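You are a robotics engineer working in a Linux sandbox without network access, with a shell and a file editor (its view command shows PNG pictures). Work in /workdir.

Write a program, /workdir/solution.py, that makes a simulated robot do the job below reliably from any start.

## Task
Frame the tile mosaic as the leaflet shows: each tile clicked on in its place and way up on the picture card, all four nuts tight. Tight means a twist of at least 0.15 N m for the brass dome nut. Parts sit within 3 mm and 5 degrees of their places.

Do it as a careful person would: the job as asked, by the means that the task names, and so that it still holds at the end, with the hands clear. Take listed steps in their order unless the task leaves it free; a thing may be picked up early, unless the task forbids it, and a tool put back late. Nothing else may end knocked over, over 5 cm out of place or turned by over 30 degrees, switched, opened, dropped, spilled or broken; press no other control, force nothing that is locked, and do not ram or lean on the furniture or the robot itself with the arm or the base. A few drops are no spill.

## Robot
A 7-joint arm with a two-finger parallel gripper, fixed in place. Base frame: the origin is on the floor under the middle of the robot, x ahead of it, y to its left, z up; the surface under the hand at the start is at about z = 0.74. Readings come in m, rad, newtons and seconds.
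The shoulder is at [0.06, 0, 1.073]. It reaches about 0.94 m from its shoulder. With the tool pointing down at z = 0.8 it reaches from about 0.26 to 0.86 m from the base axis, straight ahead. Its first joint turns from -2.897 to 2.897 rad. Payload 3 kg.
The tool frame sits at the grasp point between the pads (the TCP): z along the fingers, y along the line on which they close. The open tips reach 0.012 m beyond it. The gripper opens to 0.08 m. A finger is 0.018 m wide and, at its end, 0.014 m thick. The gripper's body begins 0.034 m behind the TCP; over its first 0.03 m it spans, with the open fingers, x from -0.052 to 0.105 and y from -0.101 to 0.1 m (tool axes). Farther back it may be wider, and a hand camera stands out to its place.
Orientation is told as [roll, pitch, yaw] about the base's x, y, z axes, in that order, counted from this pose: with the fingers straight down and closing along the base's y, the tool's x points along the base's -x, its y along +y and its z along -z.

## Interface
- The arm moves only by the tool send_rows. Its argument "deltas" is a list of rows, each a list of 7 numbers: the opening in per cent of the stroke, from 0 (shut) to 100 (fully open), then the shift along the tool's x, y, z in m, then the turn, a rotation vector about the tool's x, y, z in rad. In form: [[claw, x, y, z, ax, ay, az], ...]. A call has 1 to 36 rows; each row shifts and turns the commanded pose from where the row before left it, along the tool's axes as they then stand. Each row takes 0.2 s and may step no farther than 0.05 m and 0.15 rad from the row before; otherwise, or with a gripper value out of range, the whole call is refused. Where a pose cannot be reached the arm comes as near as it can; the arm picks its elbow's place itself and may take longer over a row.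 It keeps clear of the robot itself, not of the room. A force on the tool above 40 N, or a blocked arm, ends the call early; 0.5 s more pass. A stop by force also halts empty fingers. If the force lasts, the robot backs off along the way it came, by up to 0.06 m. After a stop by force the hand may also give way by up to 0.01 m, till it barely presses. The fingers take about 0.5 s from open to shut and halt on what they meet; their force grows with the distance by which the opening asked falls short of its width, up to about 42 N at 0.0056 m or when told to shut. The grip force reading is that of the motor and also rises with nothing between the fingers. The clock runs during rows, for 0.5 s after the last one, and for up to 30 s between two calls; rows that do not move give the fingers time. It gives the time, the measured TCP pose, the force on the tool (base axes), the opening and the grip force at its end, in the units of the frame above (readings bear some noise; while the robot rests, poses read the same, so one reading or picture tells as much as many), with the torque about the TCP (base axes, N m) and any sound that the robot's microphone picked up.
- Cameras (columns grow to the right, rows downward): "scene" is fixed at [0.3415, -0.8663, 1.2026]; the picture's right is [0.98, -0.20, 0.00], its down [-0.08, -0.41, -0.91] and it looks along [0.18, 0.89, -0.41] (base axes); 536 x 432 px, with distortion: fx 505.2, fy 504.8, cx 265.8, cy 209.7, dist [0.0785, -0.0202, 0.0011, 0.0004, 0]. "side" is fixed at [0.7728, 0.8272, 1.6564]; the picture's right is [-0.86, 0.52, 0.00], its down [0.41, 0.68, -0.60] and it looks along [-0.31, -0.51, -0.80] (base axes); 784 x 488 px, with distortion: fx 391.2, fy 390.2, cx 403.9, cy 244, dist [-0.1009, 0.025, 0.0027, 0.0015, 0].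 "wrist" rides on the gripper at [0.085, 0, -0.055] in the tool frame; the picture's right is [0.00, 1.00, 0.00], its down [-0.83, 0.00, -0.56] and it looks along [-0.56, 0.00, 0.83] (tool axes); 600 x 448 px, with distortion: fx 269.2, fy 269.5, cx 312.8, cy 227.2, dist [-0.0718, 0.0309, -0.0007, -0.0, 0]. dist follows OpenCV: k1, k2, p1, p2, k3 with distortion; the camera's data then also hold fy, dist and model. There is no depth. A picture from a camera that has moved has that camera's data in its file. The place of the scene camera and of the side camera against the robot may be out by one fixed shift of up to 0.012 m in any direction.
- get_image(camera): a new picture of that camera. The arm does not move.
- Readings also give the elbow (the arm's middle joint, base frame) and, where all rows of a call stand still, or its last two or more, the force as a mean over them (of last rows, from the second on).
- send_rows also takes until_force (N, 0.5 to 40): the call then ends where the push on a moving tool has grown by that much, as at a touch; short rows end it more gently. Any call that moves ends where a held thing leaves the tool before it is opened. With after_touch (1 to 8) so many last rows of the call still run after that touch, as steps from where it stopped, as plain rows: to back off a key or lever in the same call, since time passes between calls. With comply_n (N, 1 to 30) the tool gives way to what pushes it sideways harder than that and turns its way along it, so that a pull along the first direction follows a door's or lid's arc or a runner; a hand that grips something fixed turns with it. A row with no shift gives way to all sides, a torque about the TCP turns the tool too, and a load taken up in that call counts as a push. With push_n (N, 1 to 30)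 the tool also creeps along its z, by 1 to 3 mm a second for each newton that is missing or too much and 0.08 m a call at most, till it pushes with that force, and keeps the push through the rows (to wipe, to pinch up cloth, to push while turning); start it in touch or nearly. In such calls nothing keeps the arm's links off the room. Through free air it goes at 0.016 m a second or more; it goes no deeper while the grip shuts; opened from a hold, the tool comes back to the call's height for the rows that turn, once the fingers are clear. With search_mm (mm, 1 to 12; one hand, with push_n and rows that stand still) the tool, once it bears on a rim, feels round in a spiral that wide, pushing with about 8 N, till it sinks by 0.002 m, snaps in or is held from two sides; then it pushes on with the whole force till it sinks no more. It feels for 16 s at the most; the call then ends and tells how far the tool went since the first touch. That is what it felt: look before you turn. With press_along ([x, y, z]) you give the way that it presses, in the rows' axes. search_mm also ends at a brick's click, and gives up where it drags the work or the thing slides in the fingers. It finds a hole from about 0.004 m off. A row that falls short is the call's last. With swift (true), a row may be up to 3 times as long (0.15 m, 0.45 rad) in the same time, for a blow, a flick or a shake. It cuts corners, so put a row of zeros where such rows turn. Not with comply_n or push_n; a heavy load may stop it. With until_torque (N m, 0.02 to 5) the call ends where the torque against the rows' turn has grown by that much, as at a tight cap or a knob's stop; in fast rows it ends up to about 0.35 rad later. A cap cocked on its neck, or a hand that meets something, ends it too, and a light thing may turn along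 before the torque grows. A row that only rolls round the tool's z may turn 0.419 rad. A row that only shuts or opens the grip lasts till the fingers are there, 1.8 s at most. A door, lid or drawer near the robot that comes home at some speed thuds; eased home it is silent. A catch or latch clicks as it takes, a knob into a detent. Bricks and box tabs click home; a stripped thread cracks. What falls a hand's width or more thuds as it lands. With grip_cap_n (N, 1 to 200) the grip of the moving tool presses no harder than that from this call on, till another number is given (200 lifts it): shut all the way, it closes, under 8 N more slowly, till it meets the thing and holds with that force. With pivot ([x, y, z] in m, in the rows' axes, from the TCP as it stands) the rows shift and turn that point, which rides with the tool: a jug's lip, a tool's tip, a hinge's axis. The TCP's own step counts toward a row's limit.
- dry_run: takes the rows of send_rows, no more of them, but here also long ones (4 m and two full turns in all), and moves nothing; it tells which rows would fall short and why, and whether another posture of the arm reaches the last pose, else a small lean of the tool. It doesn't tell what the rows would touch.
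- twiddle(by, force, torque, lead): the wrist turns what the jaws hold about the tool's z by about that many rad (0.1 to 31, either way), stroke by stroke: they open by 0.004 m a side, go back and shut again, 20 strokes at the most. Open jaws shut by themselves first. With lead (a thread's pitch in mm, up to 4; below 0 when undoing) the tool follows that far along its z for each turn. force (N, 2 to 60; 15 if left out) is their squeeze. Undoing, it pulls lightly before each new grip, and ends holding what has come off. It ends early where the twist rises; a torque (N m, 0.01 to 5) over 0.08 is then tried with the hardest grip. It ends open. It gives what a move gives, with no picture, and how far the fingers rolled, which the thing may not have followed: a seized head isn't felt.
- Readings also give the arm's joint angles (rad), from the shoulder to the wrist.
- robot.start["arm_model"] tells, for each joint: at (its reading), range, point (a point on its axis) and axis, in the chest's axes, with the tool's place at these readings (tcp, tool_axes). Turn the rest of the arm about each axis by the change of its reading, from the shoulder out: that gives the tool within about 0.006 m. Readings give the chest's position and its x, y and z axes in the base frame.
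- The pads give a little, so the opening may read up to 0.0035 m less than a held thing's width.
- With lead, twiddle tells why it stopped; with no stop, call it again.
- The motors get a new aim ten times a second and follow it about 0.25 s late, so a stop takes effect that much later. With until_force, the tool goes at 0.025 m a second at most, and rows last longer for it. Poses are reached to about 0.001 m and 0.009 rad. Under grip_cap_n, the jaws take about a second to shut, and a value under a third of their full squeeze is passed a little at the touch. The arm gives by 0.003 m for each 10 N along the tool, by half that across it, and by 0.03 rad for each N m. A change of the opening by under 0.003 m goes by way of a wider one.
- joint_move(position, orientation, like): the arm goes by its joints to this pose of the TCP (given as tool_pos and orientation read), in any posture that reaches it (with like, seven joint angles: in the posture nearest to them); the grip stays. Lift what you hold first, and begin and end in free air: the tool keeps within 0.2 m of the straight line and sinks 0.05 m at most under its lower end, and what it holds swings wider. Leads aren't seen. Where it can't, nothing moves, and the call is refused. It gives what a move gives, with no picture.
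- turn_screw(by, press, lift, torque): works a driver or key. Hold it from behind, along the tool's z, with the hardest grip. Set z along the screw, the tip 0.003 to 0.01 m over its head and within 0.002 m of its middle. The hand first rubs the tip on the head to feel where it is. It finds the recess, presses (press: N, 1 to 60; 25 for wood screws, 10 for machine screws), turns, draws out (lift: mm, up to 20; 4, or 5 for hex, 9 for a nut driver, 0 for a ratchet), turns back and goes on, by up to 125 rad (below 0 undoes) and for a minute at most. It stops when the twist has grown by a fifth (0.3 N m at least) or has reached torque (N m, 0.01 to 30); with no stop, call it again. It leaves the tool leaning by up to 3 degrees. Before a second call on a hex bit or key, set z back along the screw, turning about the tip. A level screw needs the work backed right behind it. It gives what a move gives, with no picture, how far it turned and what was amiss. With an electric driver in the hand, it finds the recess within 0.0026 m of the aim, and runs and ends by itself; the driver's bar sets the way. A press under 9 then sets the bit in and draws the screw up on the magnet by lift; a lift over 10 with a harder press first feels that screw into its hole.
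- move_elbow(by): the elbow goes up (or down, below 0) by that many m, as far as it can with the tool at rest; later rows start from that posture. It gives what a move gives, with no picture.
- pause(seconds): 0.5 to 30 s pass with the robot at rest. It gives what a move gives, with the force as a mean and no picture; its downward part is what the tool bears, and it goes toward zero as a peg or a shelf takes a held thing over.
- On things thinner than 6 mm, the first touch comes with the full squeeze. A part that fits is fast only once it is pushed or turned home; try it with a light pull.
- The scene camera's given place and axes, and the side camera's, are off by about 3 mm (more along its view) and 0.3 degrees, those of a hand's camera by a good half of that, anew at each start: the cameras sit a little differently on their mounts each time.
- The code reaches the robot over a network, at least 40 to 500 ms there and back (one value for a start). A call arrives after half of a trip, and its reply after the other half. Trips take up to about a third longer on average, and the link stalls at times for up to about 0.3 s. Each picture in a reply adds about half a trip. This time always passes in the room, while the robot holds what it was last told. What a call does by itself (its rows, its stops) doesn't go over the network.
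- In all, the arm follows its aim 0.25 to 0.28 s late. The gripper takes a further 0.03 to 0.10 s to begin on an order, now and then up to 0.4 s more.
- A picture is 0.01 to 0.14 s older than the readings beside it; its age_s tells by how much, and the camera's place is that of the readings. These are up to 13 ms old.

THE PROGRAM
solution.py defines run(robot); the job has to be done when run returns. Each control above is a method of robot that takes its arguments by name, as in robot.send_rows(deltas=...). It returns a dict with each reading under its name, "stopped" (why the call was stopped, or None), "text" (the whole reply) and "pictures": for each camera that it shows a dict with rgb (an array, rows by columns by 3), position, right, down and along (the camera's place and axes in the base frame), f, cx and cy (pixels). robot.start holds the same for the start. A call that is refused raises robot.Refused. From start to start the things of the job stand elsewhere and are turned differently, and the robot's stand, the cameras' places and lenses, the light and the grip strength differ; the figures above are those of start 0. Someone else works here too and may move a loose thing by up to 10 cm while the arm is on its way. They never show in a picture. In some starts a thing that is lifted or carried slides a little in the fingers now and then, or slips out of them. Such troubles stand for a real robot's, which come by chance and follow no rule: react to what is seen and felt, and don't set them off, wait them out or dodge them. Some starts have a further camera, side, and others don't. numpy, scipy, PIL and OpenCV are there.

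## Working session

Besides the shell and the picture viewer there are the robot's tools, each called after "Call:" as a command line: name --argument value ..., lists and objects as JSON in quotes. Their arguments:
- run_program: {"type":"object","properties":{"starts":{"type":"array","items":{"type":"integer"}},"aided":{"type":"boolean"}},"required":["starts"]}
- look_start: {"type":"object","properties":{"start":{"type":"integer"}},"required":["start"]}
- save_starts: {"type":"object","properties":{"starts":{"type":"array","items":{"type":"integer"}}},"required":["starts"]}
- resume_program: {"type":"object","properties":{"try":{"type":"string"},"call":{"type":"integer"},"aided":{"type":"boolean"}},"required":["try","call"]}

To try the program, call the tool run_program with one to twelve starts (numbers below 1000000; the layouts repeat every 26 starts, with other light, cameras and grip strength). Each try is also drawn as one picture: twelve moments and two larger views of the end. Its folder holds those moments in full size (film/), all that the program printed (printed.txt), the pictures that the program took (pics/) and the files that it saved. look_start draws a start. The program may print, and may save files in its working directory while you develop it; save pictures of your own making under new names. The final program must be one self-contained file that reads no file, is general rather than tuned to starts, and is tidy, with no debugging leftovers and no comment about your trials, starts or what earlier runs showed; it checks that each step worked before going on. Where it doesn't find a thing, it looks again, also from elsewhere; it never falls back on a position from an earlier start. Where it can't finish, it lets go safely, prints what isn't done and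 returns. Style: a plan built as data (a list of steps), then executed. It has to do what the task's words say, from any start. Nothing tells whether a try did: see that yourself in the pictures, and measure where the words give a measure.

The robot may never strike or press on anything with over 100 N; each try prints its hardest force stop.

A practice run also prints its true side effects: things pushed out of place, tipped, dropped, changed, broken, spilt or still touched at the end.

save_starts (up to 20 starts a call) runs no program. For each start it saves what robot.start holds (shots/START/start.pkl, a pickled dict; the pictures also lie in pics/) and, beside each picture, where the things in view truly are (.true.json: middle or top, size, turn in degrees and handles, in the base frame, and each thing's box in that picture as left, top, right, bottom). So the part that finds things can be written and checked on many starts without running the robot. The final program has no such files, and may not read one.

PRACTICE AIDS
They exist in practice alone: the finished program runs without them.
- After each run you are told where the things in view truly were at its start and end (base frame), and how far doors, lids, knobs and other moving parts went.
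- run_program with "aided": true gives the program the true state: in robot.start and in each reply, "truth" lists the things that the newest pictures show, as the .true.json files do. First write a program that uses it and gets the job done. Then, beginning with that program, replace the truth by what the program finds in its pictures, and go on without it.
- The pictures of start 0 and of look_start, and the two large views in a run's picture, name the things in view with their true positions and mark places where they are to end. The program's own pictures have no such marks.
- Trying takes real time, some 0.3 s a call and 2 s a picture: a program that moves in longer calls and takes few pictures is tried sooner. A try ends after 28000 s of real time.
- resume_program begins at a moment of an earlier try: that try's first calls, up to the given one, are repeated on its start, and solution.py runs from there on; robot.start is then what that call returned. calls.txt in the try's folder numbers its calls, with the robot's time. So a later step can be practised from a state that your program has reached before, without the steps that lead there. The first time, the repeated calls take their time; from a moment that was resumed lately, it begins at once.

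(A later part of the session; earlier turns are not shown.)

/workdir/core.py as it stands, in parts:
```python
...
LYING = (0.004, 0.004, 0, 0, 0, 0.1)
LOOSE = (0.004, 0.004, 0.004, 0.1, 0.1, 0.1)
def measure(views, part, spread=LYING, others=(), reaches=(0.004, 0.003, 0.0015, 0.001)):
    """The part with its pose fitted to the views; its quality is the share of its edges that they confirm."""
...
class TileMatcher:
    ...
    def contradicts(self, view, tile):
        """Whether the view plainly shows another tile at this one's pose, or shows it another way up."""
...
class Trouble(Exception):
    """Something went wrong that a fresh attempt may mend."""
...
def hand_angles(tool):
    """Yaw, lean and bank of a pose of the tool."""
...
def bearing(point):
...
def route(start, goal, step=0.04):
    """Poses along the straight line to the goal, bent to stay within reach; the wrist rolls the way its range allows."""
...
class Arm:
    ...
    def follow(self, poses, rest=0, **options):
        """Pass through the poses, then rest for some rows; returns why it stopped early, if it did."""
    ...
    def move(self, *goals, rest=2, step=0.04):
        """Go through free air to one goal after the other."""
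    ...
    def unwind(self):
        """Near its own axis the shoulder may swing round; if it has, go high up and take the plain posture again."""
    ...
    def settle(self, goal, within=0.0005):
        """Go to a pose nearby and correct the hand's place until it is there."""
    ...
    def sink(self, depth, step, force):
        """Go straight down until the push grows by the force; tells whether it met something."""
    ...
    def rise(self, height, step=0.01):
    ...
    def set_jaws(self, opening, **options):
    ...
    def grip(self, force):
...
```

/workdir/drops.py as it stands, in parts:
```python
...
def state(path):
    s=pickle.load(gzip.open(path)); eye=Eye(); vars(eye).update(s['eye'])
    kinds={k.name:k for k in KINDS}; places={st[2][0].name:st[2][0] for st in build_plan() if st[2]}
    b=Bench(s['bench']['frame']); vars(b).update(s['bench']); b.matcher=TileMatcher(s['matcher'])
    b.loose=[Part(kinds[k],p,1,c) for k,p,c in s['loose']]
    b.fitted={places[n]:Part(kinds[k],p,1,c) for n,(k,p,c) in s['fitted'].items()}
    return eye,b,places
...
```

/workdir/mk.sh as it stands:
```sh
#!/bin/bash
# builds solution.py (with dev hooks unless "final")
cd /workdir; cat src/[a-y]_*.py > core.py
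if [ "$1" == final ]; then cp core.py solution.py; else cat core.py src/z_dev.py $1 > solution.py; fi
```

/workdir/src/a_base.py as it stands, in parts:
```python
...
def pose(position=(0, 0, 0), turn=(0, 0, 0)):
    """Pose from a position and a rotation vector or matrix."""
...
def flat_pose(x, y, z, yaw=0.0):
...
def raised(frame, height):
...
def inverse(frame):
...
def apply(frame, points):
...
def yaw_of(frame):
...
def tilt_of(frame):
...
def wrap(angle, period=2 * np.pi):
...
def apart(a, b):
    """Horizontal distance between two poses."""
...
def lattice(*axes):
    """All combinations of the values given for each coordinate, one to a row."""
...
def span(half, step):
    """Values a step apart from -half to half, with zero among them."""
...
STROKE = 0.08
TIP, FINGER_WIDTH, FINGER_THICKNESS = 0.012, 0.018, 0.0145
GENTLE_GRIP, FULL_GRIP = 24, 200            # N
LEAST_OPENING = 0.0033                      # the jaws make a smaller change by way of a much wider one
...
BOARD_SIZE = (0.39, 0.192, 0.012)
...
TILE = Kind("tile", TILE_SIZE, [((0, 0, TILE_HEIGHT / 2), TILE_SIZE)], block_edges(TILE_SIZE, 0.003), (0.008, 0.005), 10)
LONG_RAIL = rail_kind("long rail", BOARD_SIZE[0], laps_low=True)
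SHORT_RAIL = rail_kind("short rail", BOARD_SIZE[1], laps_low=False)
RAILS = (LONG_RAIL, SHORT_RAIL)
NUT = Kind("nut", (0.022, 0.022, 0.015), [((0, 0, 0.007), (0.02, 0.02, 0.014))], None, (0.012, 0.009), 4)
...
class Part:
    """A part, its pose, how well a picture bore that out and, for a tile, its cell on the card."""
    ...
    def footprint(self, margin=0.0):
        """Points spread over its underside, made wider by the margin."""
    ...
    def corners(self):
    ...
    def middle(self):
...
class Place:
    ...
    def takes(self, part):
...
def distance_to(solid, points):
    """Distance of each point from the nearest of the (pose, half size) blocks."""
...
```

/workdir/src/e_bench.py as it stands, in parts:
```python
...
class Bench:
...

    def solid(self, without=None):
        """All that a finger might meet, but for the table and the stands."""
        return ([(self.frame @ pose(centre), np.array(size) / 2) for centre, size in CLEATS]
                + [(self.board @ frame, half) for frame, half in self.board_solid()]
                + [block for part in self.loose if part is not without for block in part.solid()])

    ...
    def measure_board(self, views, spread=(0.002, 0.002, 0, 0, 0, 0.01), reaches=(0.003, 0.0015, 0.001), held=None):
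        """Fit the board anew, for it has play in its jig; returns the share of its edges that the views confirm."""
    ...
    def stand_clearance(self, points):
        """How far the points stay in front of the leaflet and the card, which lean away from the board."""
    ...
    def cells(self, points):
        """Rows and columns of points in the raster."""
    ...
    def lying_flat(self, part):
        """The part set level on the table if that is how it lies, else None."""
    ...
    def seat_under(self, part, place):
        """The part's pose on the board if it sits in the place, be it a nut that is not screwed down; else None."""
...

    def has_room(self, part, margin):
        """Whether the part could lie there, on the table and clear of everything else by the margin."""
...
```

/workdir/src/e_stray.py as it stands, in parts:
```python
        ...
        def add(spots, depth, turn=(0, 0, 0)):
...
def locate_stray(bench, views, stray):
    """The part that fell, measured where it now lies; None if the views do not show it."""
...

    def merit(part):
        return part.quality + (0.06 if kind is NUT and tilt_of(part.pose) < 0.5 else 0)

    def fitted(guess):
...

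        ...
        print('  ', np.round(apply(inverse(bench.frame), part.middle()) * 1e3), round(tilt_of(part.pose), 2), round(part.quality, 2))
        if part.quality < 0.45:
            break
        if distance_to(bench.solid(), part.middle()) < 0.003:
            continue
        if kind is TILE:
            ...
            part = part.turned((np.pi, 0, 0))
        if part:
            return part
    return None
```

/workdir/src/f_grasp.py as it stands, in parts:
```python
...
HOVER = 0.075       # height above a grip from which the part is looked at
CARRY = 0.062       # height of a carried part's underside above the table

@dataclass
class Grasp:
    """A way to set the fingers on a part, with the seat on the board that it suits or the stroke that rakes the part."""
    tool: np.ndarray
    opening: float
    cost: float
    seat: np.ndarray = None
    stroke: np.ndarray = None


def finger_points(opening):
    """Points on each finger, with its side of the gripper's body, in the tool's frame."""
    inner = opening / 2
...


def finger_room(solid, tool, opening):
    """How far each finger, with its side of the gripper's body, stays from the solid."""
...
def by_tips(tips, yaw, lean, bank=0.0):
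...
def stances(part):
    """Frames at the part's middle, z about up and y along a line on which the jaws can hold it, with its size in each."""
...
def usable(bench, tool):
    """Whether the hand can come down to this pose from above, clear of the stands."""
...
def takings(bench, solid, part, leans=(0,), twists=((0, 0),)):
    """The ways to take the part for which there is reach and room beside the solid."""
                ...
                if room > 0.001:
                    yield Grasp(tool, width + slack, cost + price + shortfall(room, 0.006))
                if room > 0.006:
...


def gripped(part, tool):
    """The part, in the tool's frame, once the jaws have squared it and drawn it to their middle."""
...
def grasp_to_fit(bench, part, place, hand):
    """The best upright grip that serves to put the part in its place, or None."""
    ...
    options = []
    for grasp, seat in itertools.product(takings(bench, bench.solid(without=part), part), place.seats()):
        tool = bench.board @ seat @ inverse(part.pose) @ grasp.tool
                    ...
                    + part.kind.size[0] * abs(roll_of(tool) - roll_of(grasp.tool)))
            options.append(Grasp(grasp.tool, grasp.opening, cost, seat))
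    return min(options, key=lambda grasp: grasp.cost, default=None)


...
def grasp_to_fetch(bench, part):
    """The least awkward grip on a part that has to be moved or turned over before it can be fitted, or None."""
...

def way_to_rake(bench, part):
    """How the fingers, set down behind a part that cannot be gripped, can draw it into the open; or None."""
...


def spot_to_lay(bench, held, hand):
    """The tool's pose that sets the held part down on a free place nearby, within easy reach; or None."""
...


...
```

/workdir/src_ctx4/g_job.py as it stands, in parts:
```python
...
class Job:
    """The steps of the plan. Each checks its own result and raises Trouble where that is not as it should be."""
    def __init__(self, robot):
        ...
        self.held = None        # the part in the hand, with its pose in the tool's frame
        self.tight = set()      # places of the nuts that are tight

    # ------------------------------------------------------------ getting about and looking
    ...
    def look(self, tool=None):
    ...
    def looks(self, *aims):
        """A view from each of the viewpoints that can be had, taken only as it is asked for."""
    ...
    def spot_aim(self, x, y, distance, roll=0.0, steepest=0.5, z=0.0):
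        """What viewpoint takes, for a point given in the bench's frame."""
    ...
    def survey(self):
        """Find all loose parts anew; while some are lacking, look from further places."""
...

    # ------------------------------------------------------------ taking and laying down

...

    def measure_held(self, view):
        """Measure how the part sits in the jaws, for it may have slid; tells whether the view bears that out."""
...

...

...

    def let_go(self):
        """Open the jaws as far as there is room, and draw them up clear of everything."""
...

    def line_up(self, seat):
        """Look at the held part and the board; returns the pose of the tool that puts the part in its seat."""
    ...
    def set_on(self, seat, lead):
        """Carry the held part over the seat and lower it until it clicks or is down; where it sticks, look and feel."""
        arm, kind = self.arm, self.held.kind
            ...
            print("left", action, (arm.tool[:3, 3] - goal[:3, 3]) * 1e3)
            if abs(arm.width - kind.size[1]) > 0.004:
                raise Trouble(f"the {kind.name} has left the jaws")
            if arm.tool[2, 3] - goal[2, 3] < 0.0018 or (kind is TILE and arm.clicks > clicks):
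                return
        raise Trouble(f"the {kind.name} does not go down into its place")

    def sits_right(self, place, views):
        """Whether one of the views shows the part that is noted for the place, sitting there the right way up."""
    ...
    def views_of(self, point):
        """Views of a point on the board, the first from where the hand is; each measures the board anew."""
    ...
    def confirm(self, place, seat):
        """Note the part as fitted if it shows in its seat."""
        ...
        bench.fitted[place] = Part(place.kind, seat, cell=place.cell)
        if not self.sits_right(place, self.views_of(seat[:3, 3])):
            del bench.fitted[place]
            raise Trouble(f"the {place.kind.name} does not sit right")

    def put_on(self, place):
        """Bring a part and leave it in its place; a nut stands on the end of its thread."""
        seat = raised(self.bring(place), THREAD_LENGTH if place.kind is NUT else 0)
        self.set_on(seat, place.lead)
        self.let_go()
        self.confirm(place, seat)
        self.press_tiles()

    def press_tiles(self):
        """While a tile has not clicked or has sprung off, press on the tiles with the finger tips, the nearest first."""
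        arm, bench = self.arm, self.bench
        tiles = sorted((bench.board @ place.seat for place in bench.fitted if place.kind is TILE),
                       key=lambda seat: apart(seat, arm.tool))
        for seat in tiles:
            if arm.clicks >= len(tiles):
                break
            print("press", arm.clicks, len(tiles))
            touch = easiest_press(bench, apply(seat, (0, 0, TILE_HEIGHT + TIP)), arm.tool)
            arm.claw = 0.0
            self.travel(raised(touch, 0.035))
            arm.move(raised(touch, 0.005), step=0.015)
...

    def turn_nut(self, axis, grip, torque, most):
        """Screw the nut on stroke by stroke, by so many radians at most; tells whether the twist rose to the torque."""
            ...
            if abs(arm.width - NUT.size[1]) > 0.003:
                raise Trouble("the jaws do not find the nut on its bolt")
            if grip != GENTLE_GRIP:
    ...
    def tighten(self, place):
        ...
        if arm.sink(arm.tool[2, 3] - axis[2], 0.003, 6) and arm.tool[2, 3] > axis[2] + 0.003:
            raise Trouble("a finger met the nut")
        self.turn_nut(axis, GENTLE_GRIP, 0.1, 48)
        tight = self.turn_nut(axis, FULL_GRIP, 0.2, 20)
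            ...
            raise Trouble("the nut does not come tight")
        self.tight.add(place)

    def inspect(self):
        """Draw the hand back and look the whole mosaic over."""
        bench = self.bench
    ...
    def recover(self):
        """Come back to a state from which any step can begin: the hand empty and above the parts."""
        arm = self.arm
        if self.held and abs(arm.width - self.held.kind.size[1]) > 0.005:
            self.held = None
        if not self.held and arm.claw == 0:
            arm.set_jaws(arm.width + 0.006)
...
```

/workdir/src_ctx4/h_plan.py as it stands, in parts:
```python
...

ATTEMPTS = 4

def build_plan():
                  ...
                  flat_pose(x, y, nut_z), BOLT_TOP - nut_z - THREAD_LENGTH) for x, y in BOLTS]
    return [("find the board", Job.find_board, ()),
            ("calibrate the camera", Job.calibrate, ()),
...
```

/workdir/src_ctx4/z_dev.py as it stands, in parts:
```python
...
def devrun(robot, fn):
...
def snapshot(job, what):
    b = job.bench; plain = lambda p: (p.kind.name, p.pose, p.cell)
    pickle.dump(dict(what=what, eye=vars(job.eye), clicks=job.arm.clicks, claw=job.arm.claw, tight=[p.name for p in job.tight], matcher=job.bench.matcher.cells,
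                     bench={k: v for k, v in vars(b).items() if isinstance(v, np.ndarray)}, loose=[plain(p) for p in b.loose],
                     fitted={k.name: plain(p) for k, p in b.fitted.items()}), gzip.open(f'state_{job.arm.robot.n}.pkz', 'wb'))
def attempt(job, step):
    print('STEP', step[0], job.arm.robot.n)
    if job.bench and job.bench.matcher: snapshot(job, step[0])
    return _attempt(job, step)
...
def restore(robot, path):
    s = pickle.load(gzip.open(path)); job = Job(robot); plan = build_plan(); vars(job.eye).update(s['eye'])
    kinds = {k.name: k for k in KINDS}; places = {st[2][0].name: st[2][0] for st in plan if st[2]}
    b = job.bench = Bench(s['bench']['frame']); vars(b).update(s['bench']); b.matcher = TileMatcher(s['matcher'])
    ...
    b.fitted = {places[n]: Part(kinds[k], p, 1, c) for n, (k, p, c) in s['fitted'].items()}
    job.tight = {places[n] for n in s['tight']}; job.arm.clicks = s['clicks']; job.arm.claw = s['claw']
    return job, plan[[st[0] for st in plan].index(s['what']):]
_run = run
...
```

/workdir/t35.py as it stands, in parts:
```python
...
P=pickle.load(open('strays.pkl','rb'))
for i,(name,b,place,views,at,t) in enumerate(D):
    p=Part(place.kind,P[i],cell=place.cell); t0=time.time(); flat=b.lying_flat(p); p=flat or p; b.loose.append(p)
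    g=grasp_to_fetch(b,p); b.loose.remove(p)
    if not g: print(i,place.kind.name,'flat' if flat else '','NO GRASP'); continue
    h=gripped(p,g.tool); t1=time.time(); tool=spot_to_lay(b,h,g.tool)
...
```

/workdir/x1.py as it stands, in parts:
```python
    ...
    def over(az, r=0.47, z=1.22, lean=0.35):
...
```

View /workdir/v/a.png

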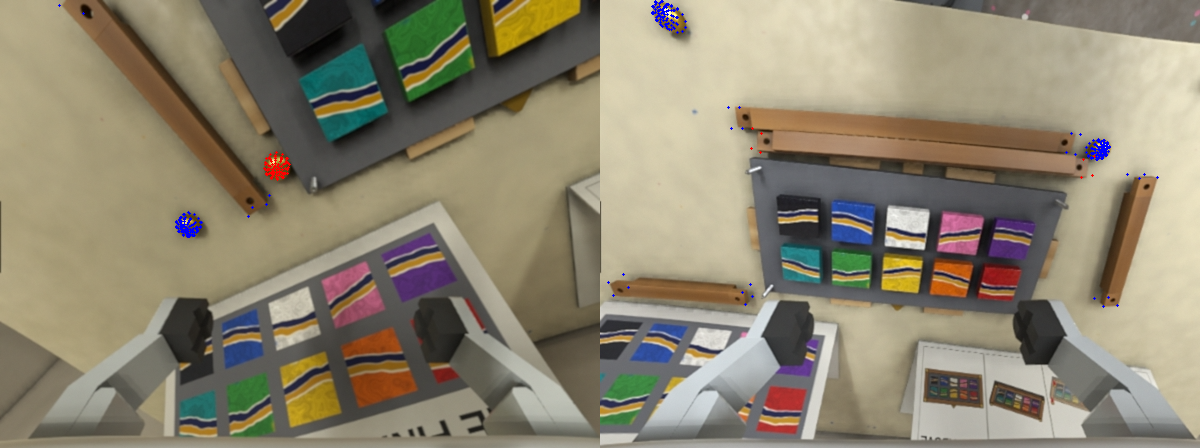

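```bash
cd /workdir && python - <<'E'
def sub(f,a,b):
    f='src/'+f; s=open(f).read(); assert s.count(a)==1,(f,a,s.count(a)); open(f,'w').write(s.replace(a,b))
def between(f,a,b,new):
    f='src/'+f; s=open(f).read(); i=s.index(a); j=s.index(b,i) if b else len(s); open(f,'w').write(s[:i]+new+s[j:])
between('f_grasp.py','@dataclass\nclass Grasp','def finger_points','''@dataclass
class Grasp:
    """A way to set the fingers on a part, with the seat on the board that it suits or the stroke that drags the part."""
    part: Part
    tool: np.ndarray
    opening: float
    cost: float
    seat: np.ndarray = None
    stroke: np.ndarray = None


''')
sub('f_grasp.py','yield Grasp(tool, width + slack','yield Grasp(part, tool, width + slack')
sub('f_grasp.py','Grasp(grasp.tool, grasp.opening, cost, seat)','Grasp(part, grasp.tool, grasp.opening, cost, seat)')
between('f_grasp.py','def way_to_rake','def spot_to_lay','''def presses_on(part):
    """Poses of the tool, each with an opening, that set both finger tips on top of the part."""
    for (frame, size), lean, share in itertools.product(stances(part), (0, 0.25, -0.25, 0.5), (0, 0.15, -0.15)):
        if size[0] >= size[1] and (share == 0 or part.kind in RAILS):
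            tips = apply(frame, (share * size[0], 0, size[2] / 2)) + (0, 0, FINGER_WIDTH / 2 * abs(np.sin(lean)))
            yield by_tips(tips, yaw_of(frame) + np.pi / 2, lean), np.clip(size[0] - 0.04, 0, 0.06)


def way_to_drag(bench, part):
    """How the finger tips can drag a part that cannot be gripped, or one that hems it in, until it can; or None."""
    movers = [other for other in bench.loose if other is part or distance_to(other.solid(), part.corners()).min() < 0.03
              or distance_to(part.solid(), other.corners()).min() < 0.03]
    for length, mover, angle in itertools.product((0.025, 0.05, 0.09), movers, np.arange(16) * np.pi / 8):
        solid = bench.solid(without=mover)
        stroke = apply(flat_pose(0, 0, 0, yaw_of(bench.frame) + angle), (length, 0, 0))
        shifts = [pose(share * stroke) for share in np.linspace(0, 1, int(length / 0.006))]
        rim = Part(mover.kind, mover.pose @ pose((0, 0, mover.kind.size[2] / 2))).footprint(-0.004)
        moved = mover.moved(shifts[-1])
        if (distance_to(solid, np.vstack([apply(shift, rim) for shift in shifts[1:]])).min() < 0.002
                or bench.stand_clearance(moved.corners()) < 0.01 or not bench.bears(moved)):
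            continue
        grips = takings(bench, solid, moved) if mover is part else takings(
            bench, bench.solid(without=(part, mover)) + moved.solid(), part)
        if any(grasp.cost < 1.0 for grasp in grips):
            for tool, opening in presses_on(mover):
                if all(usable(bench, shift @ tool) and finger_room(solid, shift @ tool, opening).min() > 0.002
                       for shift in shifts[::3] + shifts[-1:]):
                    return Grasp(mover, tool, opening, length, stroke=stroke)
    return None


''')
s=open('src/f_grasp.py').read()
s=s.replace('bench.solid(without=(part, mover))','bench.solid(part, mover)').replace('bench.solid(without=mover)','bench.solid(mover)').replace('bench.solid(without=part)','bench.solid(part)')
open('src/f_grasp.py','w').write(s)
sub('e_bench.py','''    def solid(self, without=None):
        """All that a finger might meet, but for the table and the stands."""''','''    def solid(self, *left_out):
        """All that a finger might meet, but for the table, the stands and the loose parts that are left out."""''')
sub('e_bench.py','if part is not without for block','if part not in left_out for block')
sub('e_bench.py','''    def has_room(self, part, margin):''','''    def bears(self, part):
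        """Whether there is table or jig under the part."""
        under = part.footprint(0.01)
        jig = (np.abs(apply(inverse(self.frame), under)[:, :2]) < np.array(BOARD_SIZE[:2]) / 2 + 0.03).all(1)
        return (self.table[self.cells(under)] | jig).mean() > 0.9

    def has_room(self, part, margin):''')
sub('e_stray.py','''        if part:
            return part
''','''        if part:
            gap = part.corners()[:, 2].min() - bench.frame[2, 3]
            return part.moved(pose((0, 0, -gap))) if gap < 0.004 else part
''')
sub('e_stray.py','''    def merit(part):
        return part.quality + (0.06 if kind is NUT and tilt_of(part.pose) < 0.5 else 0)
''','''    def merit(part):
        return part.quality - apart(part.pose, stray.pose) + (0.06 if kind is NUT and tilt_of(part.pose) < 0.5 else 0)
''')
sub('e_stray.py','''        if part.quality < 0.45:
            break
        if distance_to(bench.solid(), part.middle()) < 0.003:
''','''        if part.quality < 0.55 or distance_to(bench.solid(), part.middle()) < 0.002 and kind is not NUT:
''')
# ---- job
sub('g_job.py','''        self.tight = set()      # places of the nuts that are tight
''','''        self.stray = None       # a part that got away or may lie badly, with the pose at which it was last known
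        self.done = set()       # the steps whose result holds
''')
between('g_job.py','    # ------------------------------------------------------------ taking and laying down','    def measure_held','''    def seek_stray(self, place):
        """Look for the stray, further and further afield. It is astray no more if it is in the place or lies flat."""
        bench, last = self.bench, self.stray
        bench.loose = [part for part in bench.loose if part is not last]
        here = apply(inverse(bench.frame), last.middle())[:2]
        afield = sorted(lattice(span(0.44, 0.22), [-0.13, 0.07]), key=lambda spot: np.linalg.norm(spot - here))
        distance = 0.32 if last.kind is LONG_RAIL else 0.24
        for x, y, range_ in [(*here, distance), (*here, distance + 0.07), *((*spot, 0.32) for spot in afield)]:
            views = list(self.looks(*(self.spot_aim(x, y, range_, roll, 0.2, 0.02) for roll in (-1.5, 0, 1.5, 3))))
            bench.measure_board(views)
            found = views and locate_stray(bench, views, Part(last.kind, bench.frame @ pose((x, y, 0)), cell=last.cell))
            if found:
                break
        else:
            raise Trouble(f"the {last.kind.name} is lost")
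        seat, flat = bench.seat_under(found, place), bench.lying_flat(found)
        print("stray", len(views), apply(inverse(bench.frame), found.middle()) * 1e3, round(tilt_of(found.pose), 2), seat is not None, bool(flat))
        if seat is not None:
            bench.fitted[place] = Part(found.kind, seat, cell=found.cell)
        else:
            bench.loose.append(flat or found)
        self.stray = None if flat or seat is not None else found

    def doubt(self, part, reason):
        """The part is not as was thought. A stray will be sought anew, any other together with all loose parts."""
        self.bench.loose = [other for other in self.bench.loose if self.stray and other is not part]
        return Trouble(reason)

    def lose(self, place, reason):
        """The part in the place is not as it should be: it is a stray, and the steps for the place are to be done again."""
        self.stray = self.bench.fitted.pop(place).moved(self.bench.board)
        self.done = {step for step in self.done if step.place is not place}
        return Trouble(reason)

    # ------------------------------------------------------------ taking and laying down

    def hover(self, grasp):
        """Look closely at the part, for it may have been moved, and open the jaws just above it. Returns the tool's goal."""
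        arm, bench, part = self.arm, self.bench, grasp.part
        others = [other for other in bench.parts() if other is not part and apart(other.pose, part.pose) < 0.3]
        views = []
        arm.claw = 100.0
        if part.kind in RAILS:
            across = min((yaw_of(part.pose) + side * np.pi / 2 for side in (1, -1)),
                         key=lambda yaw: abs(wrap(yaw - bearing(part.middle()))))
            views += self.looks((part.middle(), 0.07 + part.kind.size[0] / 2, across, 0.4))
        views.append(self.look(raised(grasp.tool, HOVER)))
        found = measure(views, part, others=others, reaches=(0.007, 0.004, 0.002, 0.001))
        quality = measure(views[-1:], found, LOOSE if self.stray else LYING, others, (0.002, 0.001)).quality
        print("close", round(quality, 2), (found.middle() - part.middle()) * 1e3)
        if quality < 0.5 or (part.kind is TILE and tilt_of(part.pose) < 0.5 and bench.matcher.contradicts(views[-1], found)):
            raise self.doubt(part, f"the {part.kind.name} does not lie as it did")
        tool = found.pose @ inverse(part.pose) @ grasp.tool
        part.pose = found.pose
        arm.claw = 100 * grasp.opening / STROKE
        arm.settle(raised(tool, 0.024), within=0.001)
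        return tool

    def drag(self, grasp):
        """Press the finger tips on the part and draw it along."""
        arm, part = self.arm, grasp.part
        self.hover(grasp)
        if not arm.sink(0.032, 0.002, 3):
            raise self.doubt(part, f"the fingers do not meet the {part.kind.name}")
        start = arm.tool
        arm.follow(route(start, pose(grasp.stroke) @ start, 0.004), push_n=5)
        part.pose = pose((*(arm.tool - start)[:2, 3], 0)) @ part.pose
        if not self.stray:
            self.bench.loose = []
        arm.rise(HOVER, 0.02)

    def take(self, grasp):
        """Grip the part and lift it."""
        arm, bench, part = self.arm, self.bench, grasp.part
        tool = self.hover(grasp)
        if arm.sink(arm.tool[2, 3] - tool[2, 3], 0.003, 6) and arm.tool[2, 3] > tool[2, 3] + 0.002:
            raise self.doubt(part, f"a finger met something beside the {part.kind.name}")
        arm.grip(GENTLE_GRIP)
        if abs(arm.width - part.kind.size[1] + 0.001) > 0.0035:
            raise self.doubt(part, f"the jaws shut to {arm.width:.3f} m, not on the {part.kind.name}")
        if part.kind in RAILS:
            arm.grip(FULL_GRIP)
        bench.loose.remove(part)
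        self.held, self.stray, arm.load = gripped(part, arm.tool), None, arm.width
        arm.move(raised(arm.tool, 0.01), raised(arm.tool, CARRY), rest=0, step=0.015)

''')
between('g_job.py','    def let_go','    def line_up','''    def let_go(self, wider=0.01, clicked=False):
        """Open the jaws and draw them up.

        Beside a tile a finger has no room to open. A rail is then let slide down its bolts from a little higher,
        and from a tile that has clicked the fingers slip off.
        """
        arm, solid = self.arm, self.bench.solid()
        lifts = [lift for lift in (np.arange(14) / 1000 if self.held.kind in RAILS else [0])
                 if finger_room(solid, raised(arm.tool, lift), arm.width + wider).min() > 0.0015]
        if lifts and lifts[0]:
            arm.rise(lifts[0], 0.004)
        self.held = arm.load = None
        if clicked and not lifts:
            arm.grip(1)
            arm.follow(route(arm.tool, raised(arm.tool, 0.014), 0.004))
        else:
            arm.set_jaws(arm.width + (wider if lifts else LEAST_OPENING))
        arm.move(raised(arm.tool, 0.016), raised(arm.tool, HOVER), rest=3, step=0.01)

    def lay_aside(self):
        """Set the held part down on a free place, turned as far toward the right way up as the hand can."""
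        arm, bench = self.arm, self.bench
        tool = spot_to_lay(bench, self.held, arm.tool)
        if tool is None:
            raise Trouble(f"there is no room to lay the {self.held.kind.name} down")
        known = self.measure_held(self.look(raised(tool, CARRY)))
        gap = max(0, bench.frame[2, 3] - self.held.moved(tool).corners()[:, 2].min()) + (0.008 if known else 0.025)
        arm.move(raised(tool, gap), step=0.02)
        arm.sink(gap + (0.008 if self.held.moved(tool).corners()[:, 2].min() < bench.frame[2, 3] + 0.004 else 0), 0.0012, 3)
        self.stray = self.held.moved(arm.tool)
        self.let_go(0.03)

    # ------------------------------------------------------------ fitting

    def choose_grasp(self, place):
        """The next move toward filling the place: to fit a part if that can be done, else to fetch or drag one."""
        bench = self.bench
        if not self.stray and not any(place.takes(part) for part in bench.loose):
            self.survey()
        parts = [self.stray] if self.stray else [part for part in bench.loose if place.takes(part)]
        if not parts:
            self.stray = Part(place.kind, bench.board @ place.seat, cell=place.cell)
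            raise Trouble(f"no {place.kind.name} for it lies on the table")
        options = ([grasp for part in parts if not self.stray and (grasp := grasp_to_fit(bench, part, place, self.arm.tool))]
                   or [grasp for part in parts if (grasp := grasp_to_fetch(bench, part))]
                   or [grasp for part in parts if (grasp := way_to_drag(bench, part))])
        if not options:
            raise self.doubt(parts[0], f"the {place.kind.name} cannot be gripped where it lies")
        grasp = min(options, key=lambda grasp: grasp.cost + apart(grasp.part.pose, bench.board @ place.seat))
        print("grasp", place.name, grasp.seat is not None, grasp.stroke, round(grasp.cost, 2), grasp.tool[:3, 3], hand_angles(grasp.tool), grasp.opening)
        return grasp

''')
sub('g_job.py','''        """Carry the held part over the seat and lower it until it clicks or is down; where it sticks, look and feel."""''',
'''        """Carry the held part over the seat and lower it; where it sticks, look and feel. Tells whether it clicked."""''')
sub('g_job.py','''            if abs(arm.width - kind.size[1]) > 0.004:
                raise Trouble(f"the {kind.name} has left the jaws")
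            if arm.tool[2, 3] - goal[2, 3] < 0.0018 or (kind is TILE and arm.clicks > clicks):
                return
''','''            clicked = kind is TILE and arm.clicks > clicks
            if clicked or arm.tool[2, 3] - goal[2, 3] < 0.0018:
                return clicked
''')
between('g_job.py','        if not self.sits_right(place, self.views_of','    def press_tiles','''        if not self.sits_right(place, self.views_of(seat[:3, 3])):
            raise self.lose(place, f"the {place.kind.name} does not sit right")

    def put_on(self, place):
        """Bring a part, by way of other spots if need be, and leave it in its place."""
        for _ in range(8):
            if self.stray:
                self.seek_stray(place)
            if place in self.bench.fitted:
                self.press_tiles()
                return
            grasp = self.choose_grasp(place)
            if grasp.stroke is not None:
                self.drag(grasp)
                continue
            self.take(grasp)
            if grasp.seat is None:
                self.lay_aside()
            else:
                self.let_go(clicked=self.set_on(grasp.seat, place.lead))
                self.confirm(place, grasp.seat)
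        raise Trouble(f"the {place.kind.name} does not come to lie so that it can be fitted")

''')
sub('g_job.py','''    def turn_nut(self, axis, grip, torque, most):''','''    def turn_nut(self, place, axis, grip, torque, most):''')
sub('g_job.py','''raise Trouble("the jaws do not find the nut on its bolt")''','''raise self.lose(place, "the jaws do not find the nut on its bolt")''')
sub('g_job.py','''raise Trouble("a finger met the nut")''','''raise self.lose(place, "a finger met the nut")''')
s=open('src/g_job.py').read().replace('self.turn_nut(axis,','self.turn_nut(place, axis,').replace('        self.tight.add(place)\n',''); open('src/g_job.py','w').write(s)
sub('g_job.py','def inspect(self):\n        """Draw the hand back and look the whole mosaic over."""','def inspect(self):\n        """Draw the hand back and look over all that is on the board."""')
between('g_job.py','        if self.held and abs(arm.width','        if not self.held and arm.claw','''        if self.held and not arm.load:
            self.stray, self.held = self.held.moved(arm.tool), None
''')
between('h_plan.py','ATTEMPTS','    rail_z','''ATTEMPTS = 7


@dataclass(eq=False)
class Step:
    """One step of the plan: what it does, the method of Job that does it, and the place that it is about, if any."""
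    what: str
    action: callable
    place: Place = None


def build_plan():
    """The steps in the leaflet's order."""
''')
between('h_plan.py','    return [("find the board"',None,'''    return [Step("find the board", Job.find_board),
            Step("calibrate the camera", Job.calibrate),
            Step("read the picture card", Job.read_picture_card),
            Step("find the parts", Job.survey),
            *[Step(f"click on {place.name}", Job.put_on, place) for place in tiles],
            Step("look the tiles over", Job.inspect),
            *[Step(f"lay {place.name}", Job.put_on, place) for place in rails],
            *[Step(f"{verb} {place.name}", action, place) for place in nuts
              for verb, action in (("put on", Job.put_on), ("tighten", Job.tighten))],
            Step("look the mosaic over", Job.inspect)]


def attempt(job, step):
    """Try one step from a clean state; tells whether it got done."""
    try:
        job.recover()
        step.action(job, *([step.place] if step.place else []))
    except Trouble as trouble:
        print(f"! {step.what}: {trouble}")
        return False
    job.done.add(step)
    return True


def execute(job, plan):
    """Always take the first step whose result does not hold, until none is left or one has failed too often."""
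    failures = dict.fromkeys(plan, 0)
    while (left := [step for step in plan if step not in job.done]) and failures[left[0]] < ATTEMPTS:
        failures[left[0]] += not attempt(job, left[0])
    any(attempt(job, Step("put the hand away", Job.recover)) for _ in range(3))
    print("! Not done: " + "; ".join(step.what for step in left) if left else "! The mosaic is framed.")


def run(robot):
    execute(Job(robot), build_plan())
''')
# dev
s=open('src/z_dev.py').read()
s=s.replace("tight=[p.name for p in job.tight],","done=[st.what for st in job.done], stray=job.stray and plain(job.stray),")
s=s.replace("""    print('STEP', step[0], job.arm.robot.n)
    if job.bench and job.bench.matcher: snapshot(job, step[0])""","""    print('STEP', step.what, job.arm.robot.n)
    if job.bench and job.bench.matcher and not job.held: snapshot(job, step.what)""")
s=s.replace("places = {st[2][0].name: st[2][0] for st in plan if st[2]}","places = {st.place.name: st.place for st in plan if st.place}")
s=s.replace("job.tight = {places[n] for n in s['tight']}; ","job.done = set(plan[:[st.what for st in plan].index(s['what'])]); ")
s=s.replace("    return job, plan[[st[0] for st in plan].index(s['what']):]","""    if s.get('stray'): k, p, c = s['stray']; job.stray = Part(kinds[k], p, 1, c); b.loose = [q for q in b.loose if np.abs(q.pose - p).max() > 1e-9]
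    return job, plan""")
s=s.replace("loose=[plain(p) for p in b.loose],","loose=[plain(p) for p in b.loose],")
open('src/z_dev.py','w').write(s)
s=open('drops.py').read().replace("{st[2][0].name:st[2][0] for st in build_plan() if st[2]}","{st.place.name:st.place for st in build_plan() if st.place}"); open('drops.py','w').write(s)
s=open('t35.py').read()
s=s.replace("g=grasp_to_fetch(b,p); b.loose.remove(p)","g=grasp_to_fetch(b,p); r=None if g else way_to_drag(b,p); b.loose.remove(p)").replace("'NO GRASP')","'NO GRASP',r and (r.part is p,r.stroke,hand_angles(r.tool),r.opening),time.time()-t0)").replace("in enumerate(D):","in enumerate(D):\n    if len(sys.argv)>1 and str(i) not in sys.argv: continue")
open('t35.py','w').write(s)
E
./mk.sh; OMP_NUM_THREADS=1 python t35.py 3 12 14 16 18 | sed 's/np.float64//g; s/array//g'
```

```text
3 nut flat NO GRASP (True, ([-0.00953325, -0.02311097,  0.        ]), ([0.84304066, 0.        , 0.        ]), (0.0)) 1.7846548557281494
12 tile  1.57 grip [-0.35 -0.01] 0.71 68 ('rel', ([0.95, 0.  ]), 'tilt', (0.27), 'gap', 1, 'd', (0.2)) 0.6 0.7
14 long rail  NO GRASP (False, ([-0.02309569,  0.00957023,  0.        ]), ([ 4.28147416e-02, -2.50000000e-01,  3.46944695e-18]), (0.06)) 2.775822401046753
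16 nut  1.63 grip [-0.15 -0.16] 0.57 40 ('rel', ([1.05, 0.  ]), 'tilt', (0.43), 'gap', 13, 'd', (0.04)) 0.2 0.0
18 nut  3.11 grip [-0.35  0.03] 0.73 40 ('rel', ([1.2, 0. ]), 'tilt', (1.57), 'gap', 23, 'd', (0.02)) 0.7 0.0
```

```bash
cd /workdir && cat > ex24.py <<'E'
def inject(robot, chance):
    rng=np.random.default_rng(round(robot.start['tool_pos'][0]*1e4)); plain=Job.set_on; seen=set()
    def set_on(job,seat,lead):
        arm,b=job.arm,job.bench; key=(job.held.kind.name,len(b.fitted))
        if key not in seen and rng.random()<chance[job.held.kind]:
            goal=raised(b.board@seat@inverse(job.held.pose),CARRY-seat[2,3]); arm.unwind()
            poses=route(arm.tool,goal); n=max(rng.integers(len(poses)),1); f=arm.call
            def call(c,deltas,**o):
                for r in deltas[-2:]: r[0]=min(100,(job.held.kind.size[1]+.012)/.0008)
                return f(c,deltas=deltas,**o)
            seen.add(key); print('! INJECT',key,robot.n); arm.call=call
            try: arm.follow((poses+[poses[-1]]*2)[:n+2][:36])
            finally: del arm.call
        seen.add(key)
        return plain(job,seat,lead)
    Job.set_on=set_on
def fn(robot):
    inject(robot,{TILE:.15,LONG_RAIL:.5,SHORT_RAIL:.5,NUT:.6}); _run(robot)
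def run(robot): devrun(robot,fn)
E
./mk.sh ex24.py && python -c "import solution"
```

```text
(no output)
```

Call:
run_program --starts '[105,107,108,109]' --aided true

```text
start 105: the program ran to its end; ended at 2273 s after 998 calls; force stops 0; side effects: none; picture: runs/020_start105/film.png
truly, at the start (base frame, m): long frame rail middle [0.307, 0.218, 0.75], turned -89.0 degrees; short frame rail middle [0.558, 0.339, 0.75], turned 4.0 degrees; long frame rail middle [0.372, 0.016, 0.75], turned -94.0 degrees; short frame rail middle [0.522, -0.148, 0.75], turned -1.0 degrees; brass dome nut middle [0.291, 0.452, 0.747], turned -59.0 degrees; brass dome nut middle [0.443, 0.5, 0.747], turned -47.0 degrees; brass dome nut middle [0.297, -0.092, 0.747], turned 177.0 degrees; brass dome nut middle [0.367, -0.419, 0.747], turned 121.0 degrees; red poured tile middle [0.66, -0.277, 0.746], turned -136.0 degrees; orange poured tile middle [0.595, 0.512, 0.746], turned 8.0 degrees; yellow poured tile middle [0.514, -0.414, 0.746], turned -167.0 degrees; green poured tile middle [0.402, 0.361, 0.746], turned -65.0 degrees; teal poured tile middle [0.532, 0.413, 0.746], turned -49.0 degrees; purple poured tile middle [0.325, -0.24, 0.746], turned -106.0 degrees; pink poured tile middle [0.364, 0.51, 0.746], turned -37.0 degrees; white poured tile middle [0.529, -0.318, 0.746], turned 106.0 degrees
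truly, at the end (base frame, m): long frame rail middle [0.44, 0.101, 0.762], turned -91.0 degrees; short frame rail middle [0.526, 0.283, 0.763], turned 179.0 degrees; long frame rail middle [0.61, 0.099, 0.762], turned -91.0 degrees; short frame rail middle [0.523, -0.084, 0.762], turned -1.0 degrees; brass dome nut middle [0.438, -0.084, 0.779], turned -150.0 degrees; brass dome nut middle [0.442, 0.284, 0.779], turned -80.0 degrees; brass dome nut middle [0.413, -0.063, 0.751], turned -140.0 degrees; brass dome nut middle [0.608, -0.085, 0.779], turned 130.0 degrees; red poured tile middle [0.559, 0.231, 0.764], turned -90.0 degrees; orange poured tile middle [0.558, 0.165, 0.764], turned -91.0 degrees; yellow poured tile middle [0.558, 0.099, 0.764], turned -90.0 degrees; green poured tile middle [0.557, 0.033, 0.764], turned -91.0 degrees; teal poured tile middle [0.557, -0.033, 0.764], turned -90.0 degrees; purple poured tile middle [0.493, 0.232, 0.764], turned -91.0 degrees; pink poured tile middle [0.492, 0.166, 0.764], turned -91.0 degrees; white poured tile middle [0.492, 0.1, 0.764], turned -90.0 degrees
! INJECT ('tile', 2) 54
! click on tile 3 of the top row: the part has slipped from the jaws
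! click on tile 3 of the top row: the part has slipped from the jaws
! click on tile 2 of the bottom row: the tile does not sit right
! click on tile 2 of the bottom row: the tile does not sit right
! click on tile 2 of the bottom row: the tile does not sit right
! click on tile 4 of the bottom row: the part has slipped from the jaws
! INJECT ('short rail', 12) 509
! lay the left rail: the part has slipped from the jaws
! INJECT ('short rail', 13) 602
! lay the right rail: the part has slipped from the jaws
! lay the right rail: the part has slipped from the jaws
! INJECT ('nut', 14) 673
! put on the bottom left nut: the part has slipped from the jaws
! INJECT ('nut', 16) 833
! put on the bottom right nut: the part has slipped from the jaws
! INJECT ('nut', 17) 942
! put on the top left nut: the part has slipped from the jaws
! put on the top left nut: the nut cannot be gripped where it lies
! put on the top left nut: the nut cannot be gripped where it lies
! put on the top left nut: the nut cannot be gripped where it lies
! put on the top left nut: the nut cannot be gripped where it lies
! put on the top left nut: the nut cannot be gripped where it lies
! put on the top left nut: the nut cannot be gripped where it lies
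! Not done: put on the top left nut; tighten the top left nut; look the mosaic over

start 107: the program ran to its end; ended at 2059 s after 660 calls; force stops 5, the hardest at 59 N; side effects: mosaic pink is still touched; mosaic white is still touched; picture: runs/020_start107/film.png
truly, at the start (base frame, m): long frame rail middle [0.338, -0.303, 0.75], turned -135.0 degrees; short frame rail middle [0.73, -0.262, 0.75], turned -61.0 degrees; long frame rail middle [0.394, -0.336, 0.75], turned -133.0 degrees; short frame rail middle [0.357, -0.622, 0.75], turned -45.0 degrees; brass dome nut middle [0.702, 0.045, 0.747], turned -18.0 degrees; brass dome nut middle [0.595, -0.172, 0.747], turned 139.0 degrees; brass dome nut middle [0.138, -0.801, 0.747], turned 88.0 degrees; brass dome nut middle [0.349, -0.721, 0.747], turned -162.0 degrees; red poured tile middle [0.153, -0.535, 0.746], turned -163.0 degrees; orange poured tile middle [0.791, -0.192, 0.746], turned -60.0 degrees; yellow poured tile middle [0.232, -0.698, 0.746], turned 38.0 degrees; green poured tile middle [0.619, -0.045, 0.746], turned 73.0 degrees; teal poured tile middle [0.774, -0.051, 0.746], turned -48.0 degrees; purple poured tile middle [0.108, -0.684, 0.746], turned 116.0 degrees; pink poured tile middle [0.538, -0.108, 0.746], turned -145.0 degrees; white poured tile middle [0.207, -0.596, 0.746], turned -139.0 degrees
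truly, at the end (base frame, m): long frame rail middle [0.338, -0.303, 0.75], turned -135.0 degrees; short frame rail middle [0.73, -0.262, 0.75], turned -61.0 degrees; long frame rail middle [0.394, -0.336, 0.75], turned -133.0 degrees; short frame rail middle [0.357, -0.622, 0.75], turned -45.0 degrees; brass dome nut middle [0.702, 0.045, 0.747], turned -18.0 degrees; brass dome nut middle [0.595, -0.172, 0.747], turned 139.0 degrees; brass dome nut middle [0.138, -0.801, 0.747], turned 88.0 degrees; brass dome nut middle [0.349, -0.721, 0.747], turned -162.0 degrees; red poured tile middle [0.629, -0.371, 0.764], turned -135.0 degrees; orange poured tile middle [0.582, -0.418, 0.764], turned -135.0 degrees; yellow poured tile middle [0.535, -0.465, 0.764], turned -135.0 degrees; green poured tile middle [0.489, -0.511, 0.764], turned -135.0 degrees; teal poured tile middle [0.442, -0.558, 0.764], turned -135.0 degrees; purple poured tile middle [0.582, -0.325, 0.764], turned -135.0 degrees; pink poured tile middle [0.201, -0.584, 0.793], turned -79.0 degrees; white poured tile middle [0.177, -0.587, 0.765], turned 5.0 degrees
! INJECT ('tile', 1) 54
! click on tile 2 of the top row: the part has slipped from the jaws
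! click on tile 2 of the top row: the part has slipped from the jaws
! click on tile 2 of the bottom row: no tile for it lies on the table
! click on tile 2 of the bottom row: the tile does not lie as it did
! click on tile 2 of the bottom row: the tile does not sit right
! click on tile 2 of the bottom row: the part has slipped from the jaws
! click on tile 2 of the bottom row: the tile does not sit right
! click on tile 2 of the bottom row: the arm fell short (stopped in row 3: the force on the tool passed its limit at 40 N (the readings are from after the stop); the commanded pose is now the measured! click on tile 2 of the bottom row: the arm fell short (stopped in row 4: the force on the tool passed its limit at 42 N (the readings are from after the stop); the commanded pose is now the measured! put the hand away: the arm fell short (stopped in row 4: the force on the tool passed its limit at 44 N (the readings are from after the stop); the commanded pose is now the measured one)
! put the hand away: the arm fell short (stopped in row 4: the force on the tool passed its limit at 53 N (the readings are from after the stop); the commanded pose is now the measured one)
! put the hand away: the arm fell short (stopped in row 4: the force on the tool passed its limit at 59 N (the readings are from after the stop); the commanded pose is now the measured one)
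! Not done: click on tile 2 of the bottom row; click on tile 4 of the bottom row; look the tiles over; lay the top rail; lay the bottom rail; lay the left rail; lay the right rail; put on the bottom l

start 108: the program ran to its end; ended at 1789 s after 767 calls; force stops 1, the hardest at 40 N; side effects: none; picture: runs/020_start108/film.png
truly, at the start (base frame, m): long frame rail middle [0.369, 0.109, 0.75], turned -89.0 degrees; short frame rail middle [0.541, 0.349, 0.75], turned -171.0 degrees; long frame rail middle [0.429, 0.038, 0.75], turned -88.0 degrees; short frame rail middle [0.687, -0.268, 0.75], turned -88.0 degrees; brass dome nut middle [0.333, 0.376, 0.747], turned -21.0 degrees; brass dome nut middle [0.422, 0.269, 0.747], turned 153.0 degrees; brass dome nut middle [0.344, -0.414, 0.747], turned 120.0 degrees; brass dome nut middle [0.349, -0.212, 0.747], turned 60.0 degrees; red poured tile middle [0.404, -0.314, 0.746], turned -11.0 degrees; orange poured tile middle [0.365, 0.497, 0.746], turned -34.0 degrees; yellow poured tile middle [0.586, -0.294, 0.746], turned -27.0 degrees; green poured tile middle [0.393, 0.402, 0.746], turned -81.0 degrees; teal poured tile middle [0.647, 0.422, 0.746], turned -103.0 degrees; purple poured tile middle [0.624, -0.193, 0.746], turned -112.0 degrees; pink poured tile middle [0.53, 0.606, 0.746], turned 83.0 degrees; white poured tile middle [0.488, -0.291, 0.746], turned 22.0 degrees
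truly, at the end (base frame, m): long frame rail middle [0.369, 0.109, 0.75], turned -89.0 degrees; short frame rail middle [0.541, 0.349, 0.75], turned -171.0 degrees; long frame rail middle [0.429, 0.038, 0.75], turned -88.0 degrees; short frame rail middle [0.687, -0.268, 0.75], turned -88.0 degrees; brass dome nut middle [0.333, 0.376, 0.747], turned -21.0 degrees; brass dome nut middle [0.422, 0.269, 0.747], turned 153.0 degrees; brass dome nut middle [0.344, -0.414, 0.747], turned 120.0 degrees; brass dome nut middle [0.349, -0.212, 0.747], turned 60.0 degrees; red poured tile middle [0.608, 0.181, 0.764], turned -90.0 degrees; orange poured tile middle [0.608, 0.115, 0.764], turned -90.0 degrees; yellow poured tile middle [0.608, 0.049, 0.764], turned -90.0 degrees; green poured tile middle [0.608, -0.017, 0.764], turned -90.0 degrees; teal poured tile middle [0.608, -0.083, 0.764], turned -90.0 degrees; purple poured tile middle [0.542, 0.181, 0.764], turned -90.0 degrees; pink poured tile middle [0.514, 0.101, 0.765], turned -175.0 degrees; white poured tile middle [0.542, 0.049, 0.764], turned -90.0 degrees
! click on tile 2 of the bottom row: the tile does not sit right
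! click on tile 2 of the bottom row: the tile does not sit right
! click on tile 4 of the bottom row: the tile does not sit right
! click on tile 4 of the bottom row: the tile does not sit right
! click on tile 4 of the bottom row: the tile does not sit right
! look the tiles over: the tile does not sit right
! click on tile 2 of the bottom row: the tile cannot be gripped where it lies
! click on tile 2 of the bottom row: the tile does not sit right
! click on tile 2 of the bottom row: the tile does not sit right
! click on tile 2 of the bottom row: the tile does not sit right
! click on tile 2 of the bottom row: the tile does not sit right
! Not done: click on tile 2 of the bottom row; look the tiles over; lay the top rail; lay the bottom rail; lay the left rail; lay the right rail; put on the bottom left nut; tighten the bottom left nu

start 109: the program ran to its end; ended at 890 s after 302 calls; force stops 0; side effects: none; picture: runs/020_start109/film.png
truly, at the start (base frame, m): long frame rail middle [0.402, 0.162, 0.75], turned -48.0 degrees; short frame rail middle [0.437, 0.496, 0.75], turned 54.0 degrees; long frame rail middle [0.497, 0.162, 0.75], turned -40.0 degrees; short frame rail middle [0.775, 0.144, 0.75], turned 41.0 degrees; brass dome nut middle [0.161, 0.538, 0.747], turned -161.0 degrees; brass dome nut middle [0.331, 0.38, 0.747], turned 39.0 degrees; brass dome nut middle [0.655, -0.012, 0.747], turned 56.0 degrees; brass dome nut middle [0.778, -0.063, 0.747], turned 155.0 degrees; red poured tile middle [0.873, 0.111, 0.746], turned -43.0 degrees; orange poured tile middle [0.246, 0.473, 0.746], turned 114.0 degrees; yellow poured tile middle [0.935, 0.002, 0.746], turned 57.0 degrees; green poured tile middle [0.216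, 0.371, 0.746], turned 33.0 degrees; teal poured tile middle [0.263, 0.743, 0.746], turned 20.0 degrees; purple poured tile middle [0.671, -0.09, 0.746], turned -114.0 degrees; pink poured tile middle [0.336, 0.659, 0.746], turned 82.0 degrees; white poured tile middle [0.836, 0.032, 0.746], turned 172.0 degrees
truly, at the end (base frame, m): long frame rail middle [0.402, 0.162, 0.75], turned -48.0 degrees; short frame rail middle [0.437, 0.496, 0.75], turned 54.0 degrees; long frame rail middle [0.497, 0.162, 0.75], turned -40.0 degrees; short frame rail middle [0.775, 0.144, 0.75], turned 41.0 degrees; brass dome nut middle [0.161, 0.538, 0.747], turned -161.0 degrees; brass dome nut middle [0.331, 0.38, 0.747], turned 39.0 degrees; brass dome nut middle [0.655, -0.012, 0.747], turned 56.0 degrees; brass dome nut middle [0.778, -0.063, 0.747], turned 155.0 degrees; red poured tile middle [0.515, 0.417, 0.764], turned -45.0 degrees; orange poured tile middle [0.561, 0.37, 0.764], turned -45.0 degrees; yellow poured tile middle [0.608, 0.323, 0.764], turned -45.0 degrees; green poured tile middle [0.654, 0.276, 0.764], turned -45.0 degrees; teal poured tile middle [0.7, 0.229, 0.764], turned -45.0 degrees; purple poured tile middle [0.468, 0.371, 0.764], turned -45.0 degrees; pink poured tile middle [0.336, 0.659, 0.746], turned 82.0 degrees; white poured tile middle [0.781, 0.081, 0.746], turned -146.0 degrees
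! click on tile 1 of the top row: a finger met something beside the tile
! click on tile 1 of the top row: the part has slipped from the jaws
! INJECT ('tile', 3) 143
! click on tile 4 of the top row: the part has slipped from the jaws
! INJECT ('tile', 6) 211
! click on tile 3 of the bottom row: the part has slipped from the jaws
! click on tile 3 of the bottom row: the tile cannot be gripped where it lies
! click on tile 3 of the bottom row: the tile cannot be gripped where it lies
! click on tile 3 of the bottom row: the tile cannot be gripped where it lies
! click on tile 3 of the bottom row: the tile cannot be gripped where it lies
! click on tile 3 of the bottom row: the tile cannot be gripped where it lies
! click on tile 3 of the bottom row: the tile cannot be gripped where it lies
! Not done: click on tile 3 of the bottom row; click on tile 5 of the bottom row; click on tile 2 of the bottom row; click on tile 4 of the bottom row; look the tiles over; lay the top rail; lay the b
```

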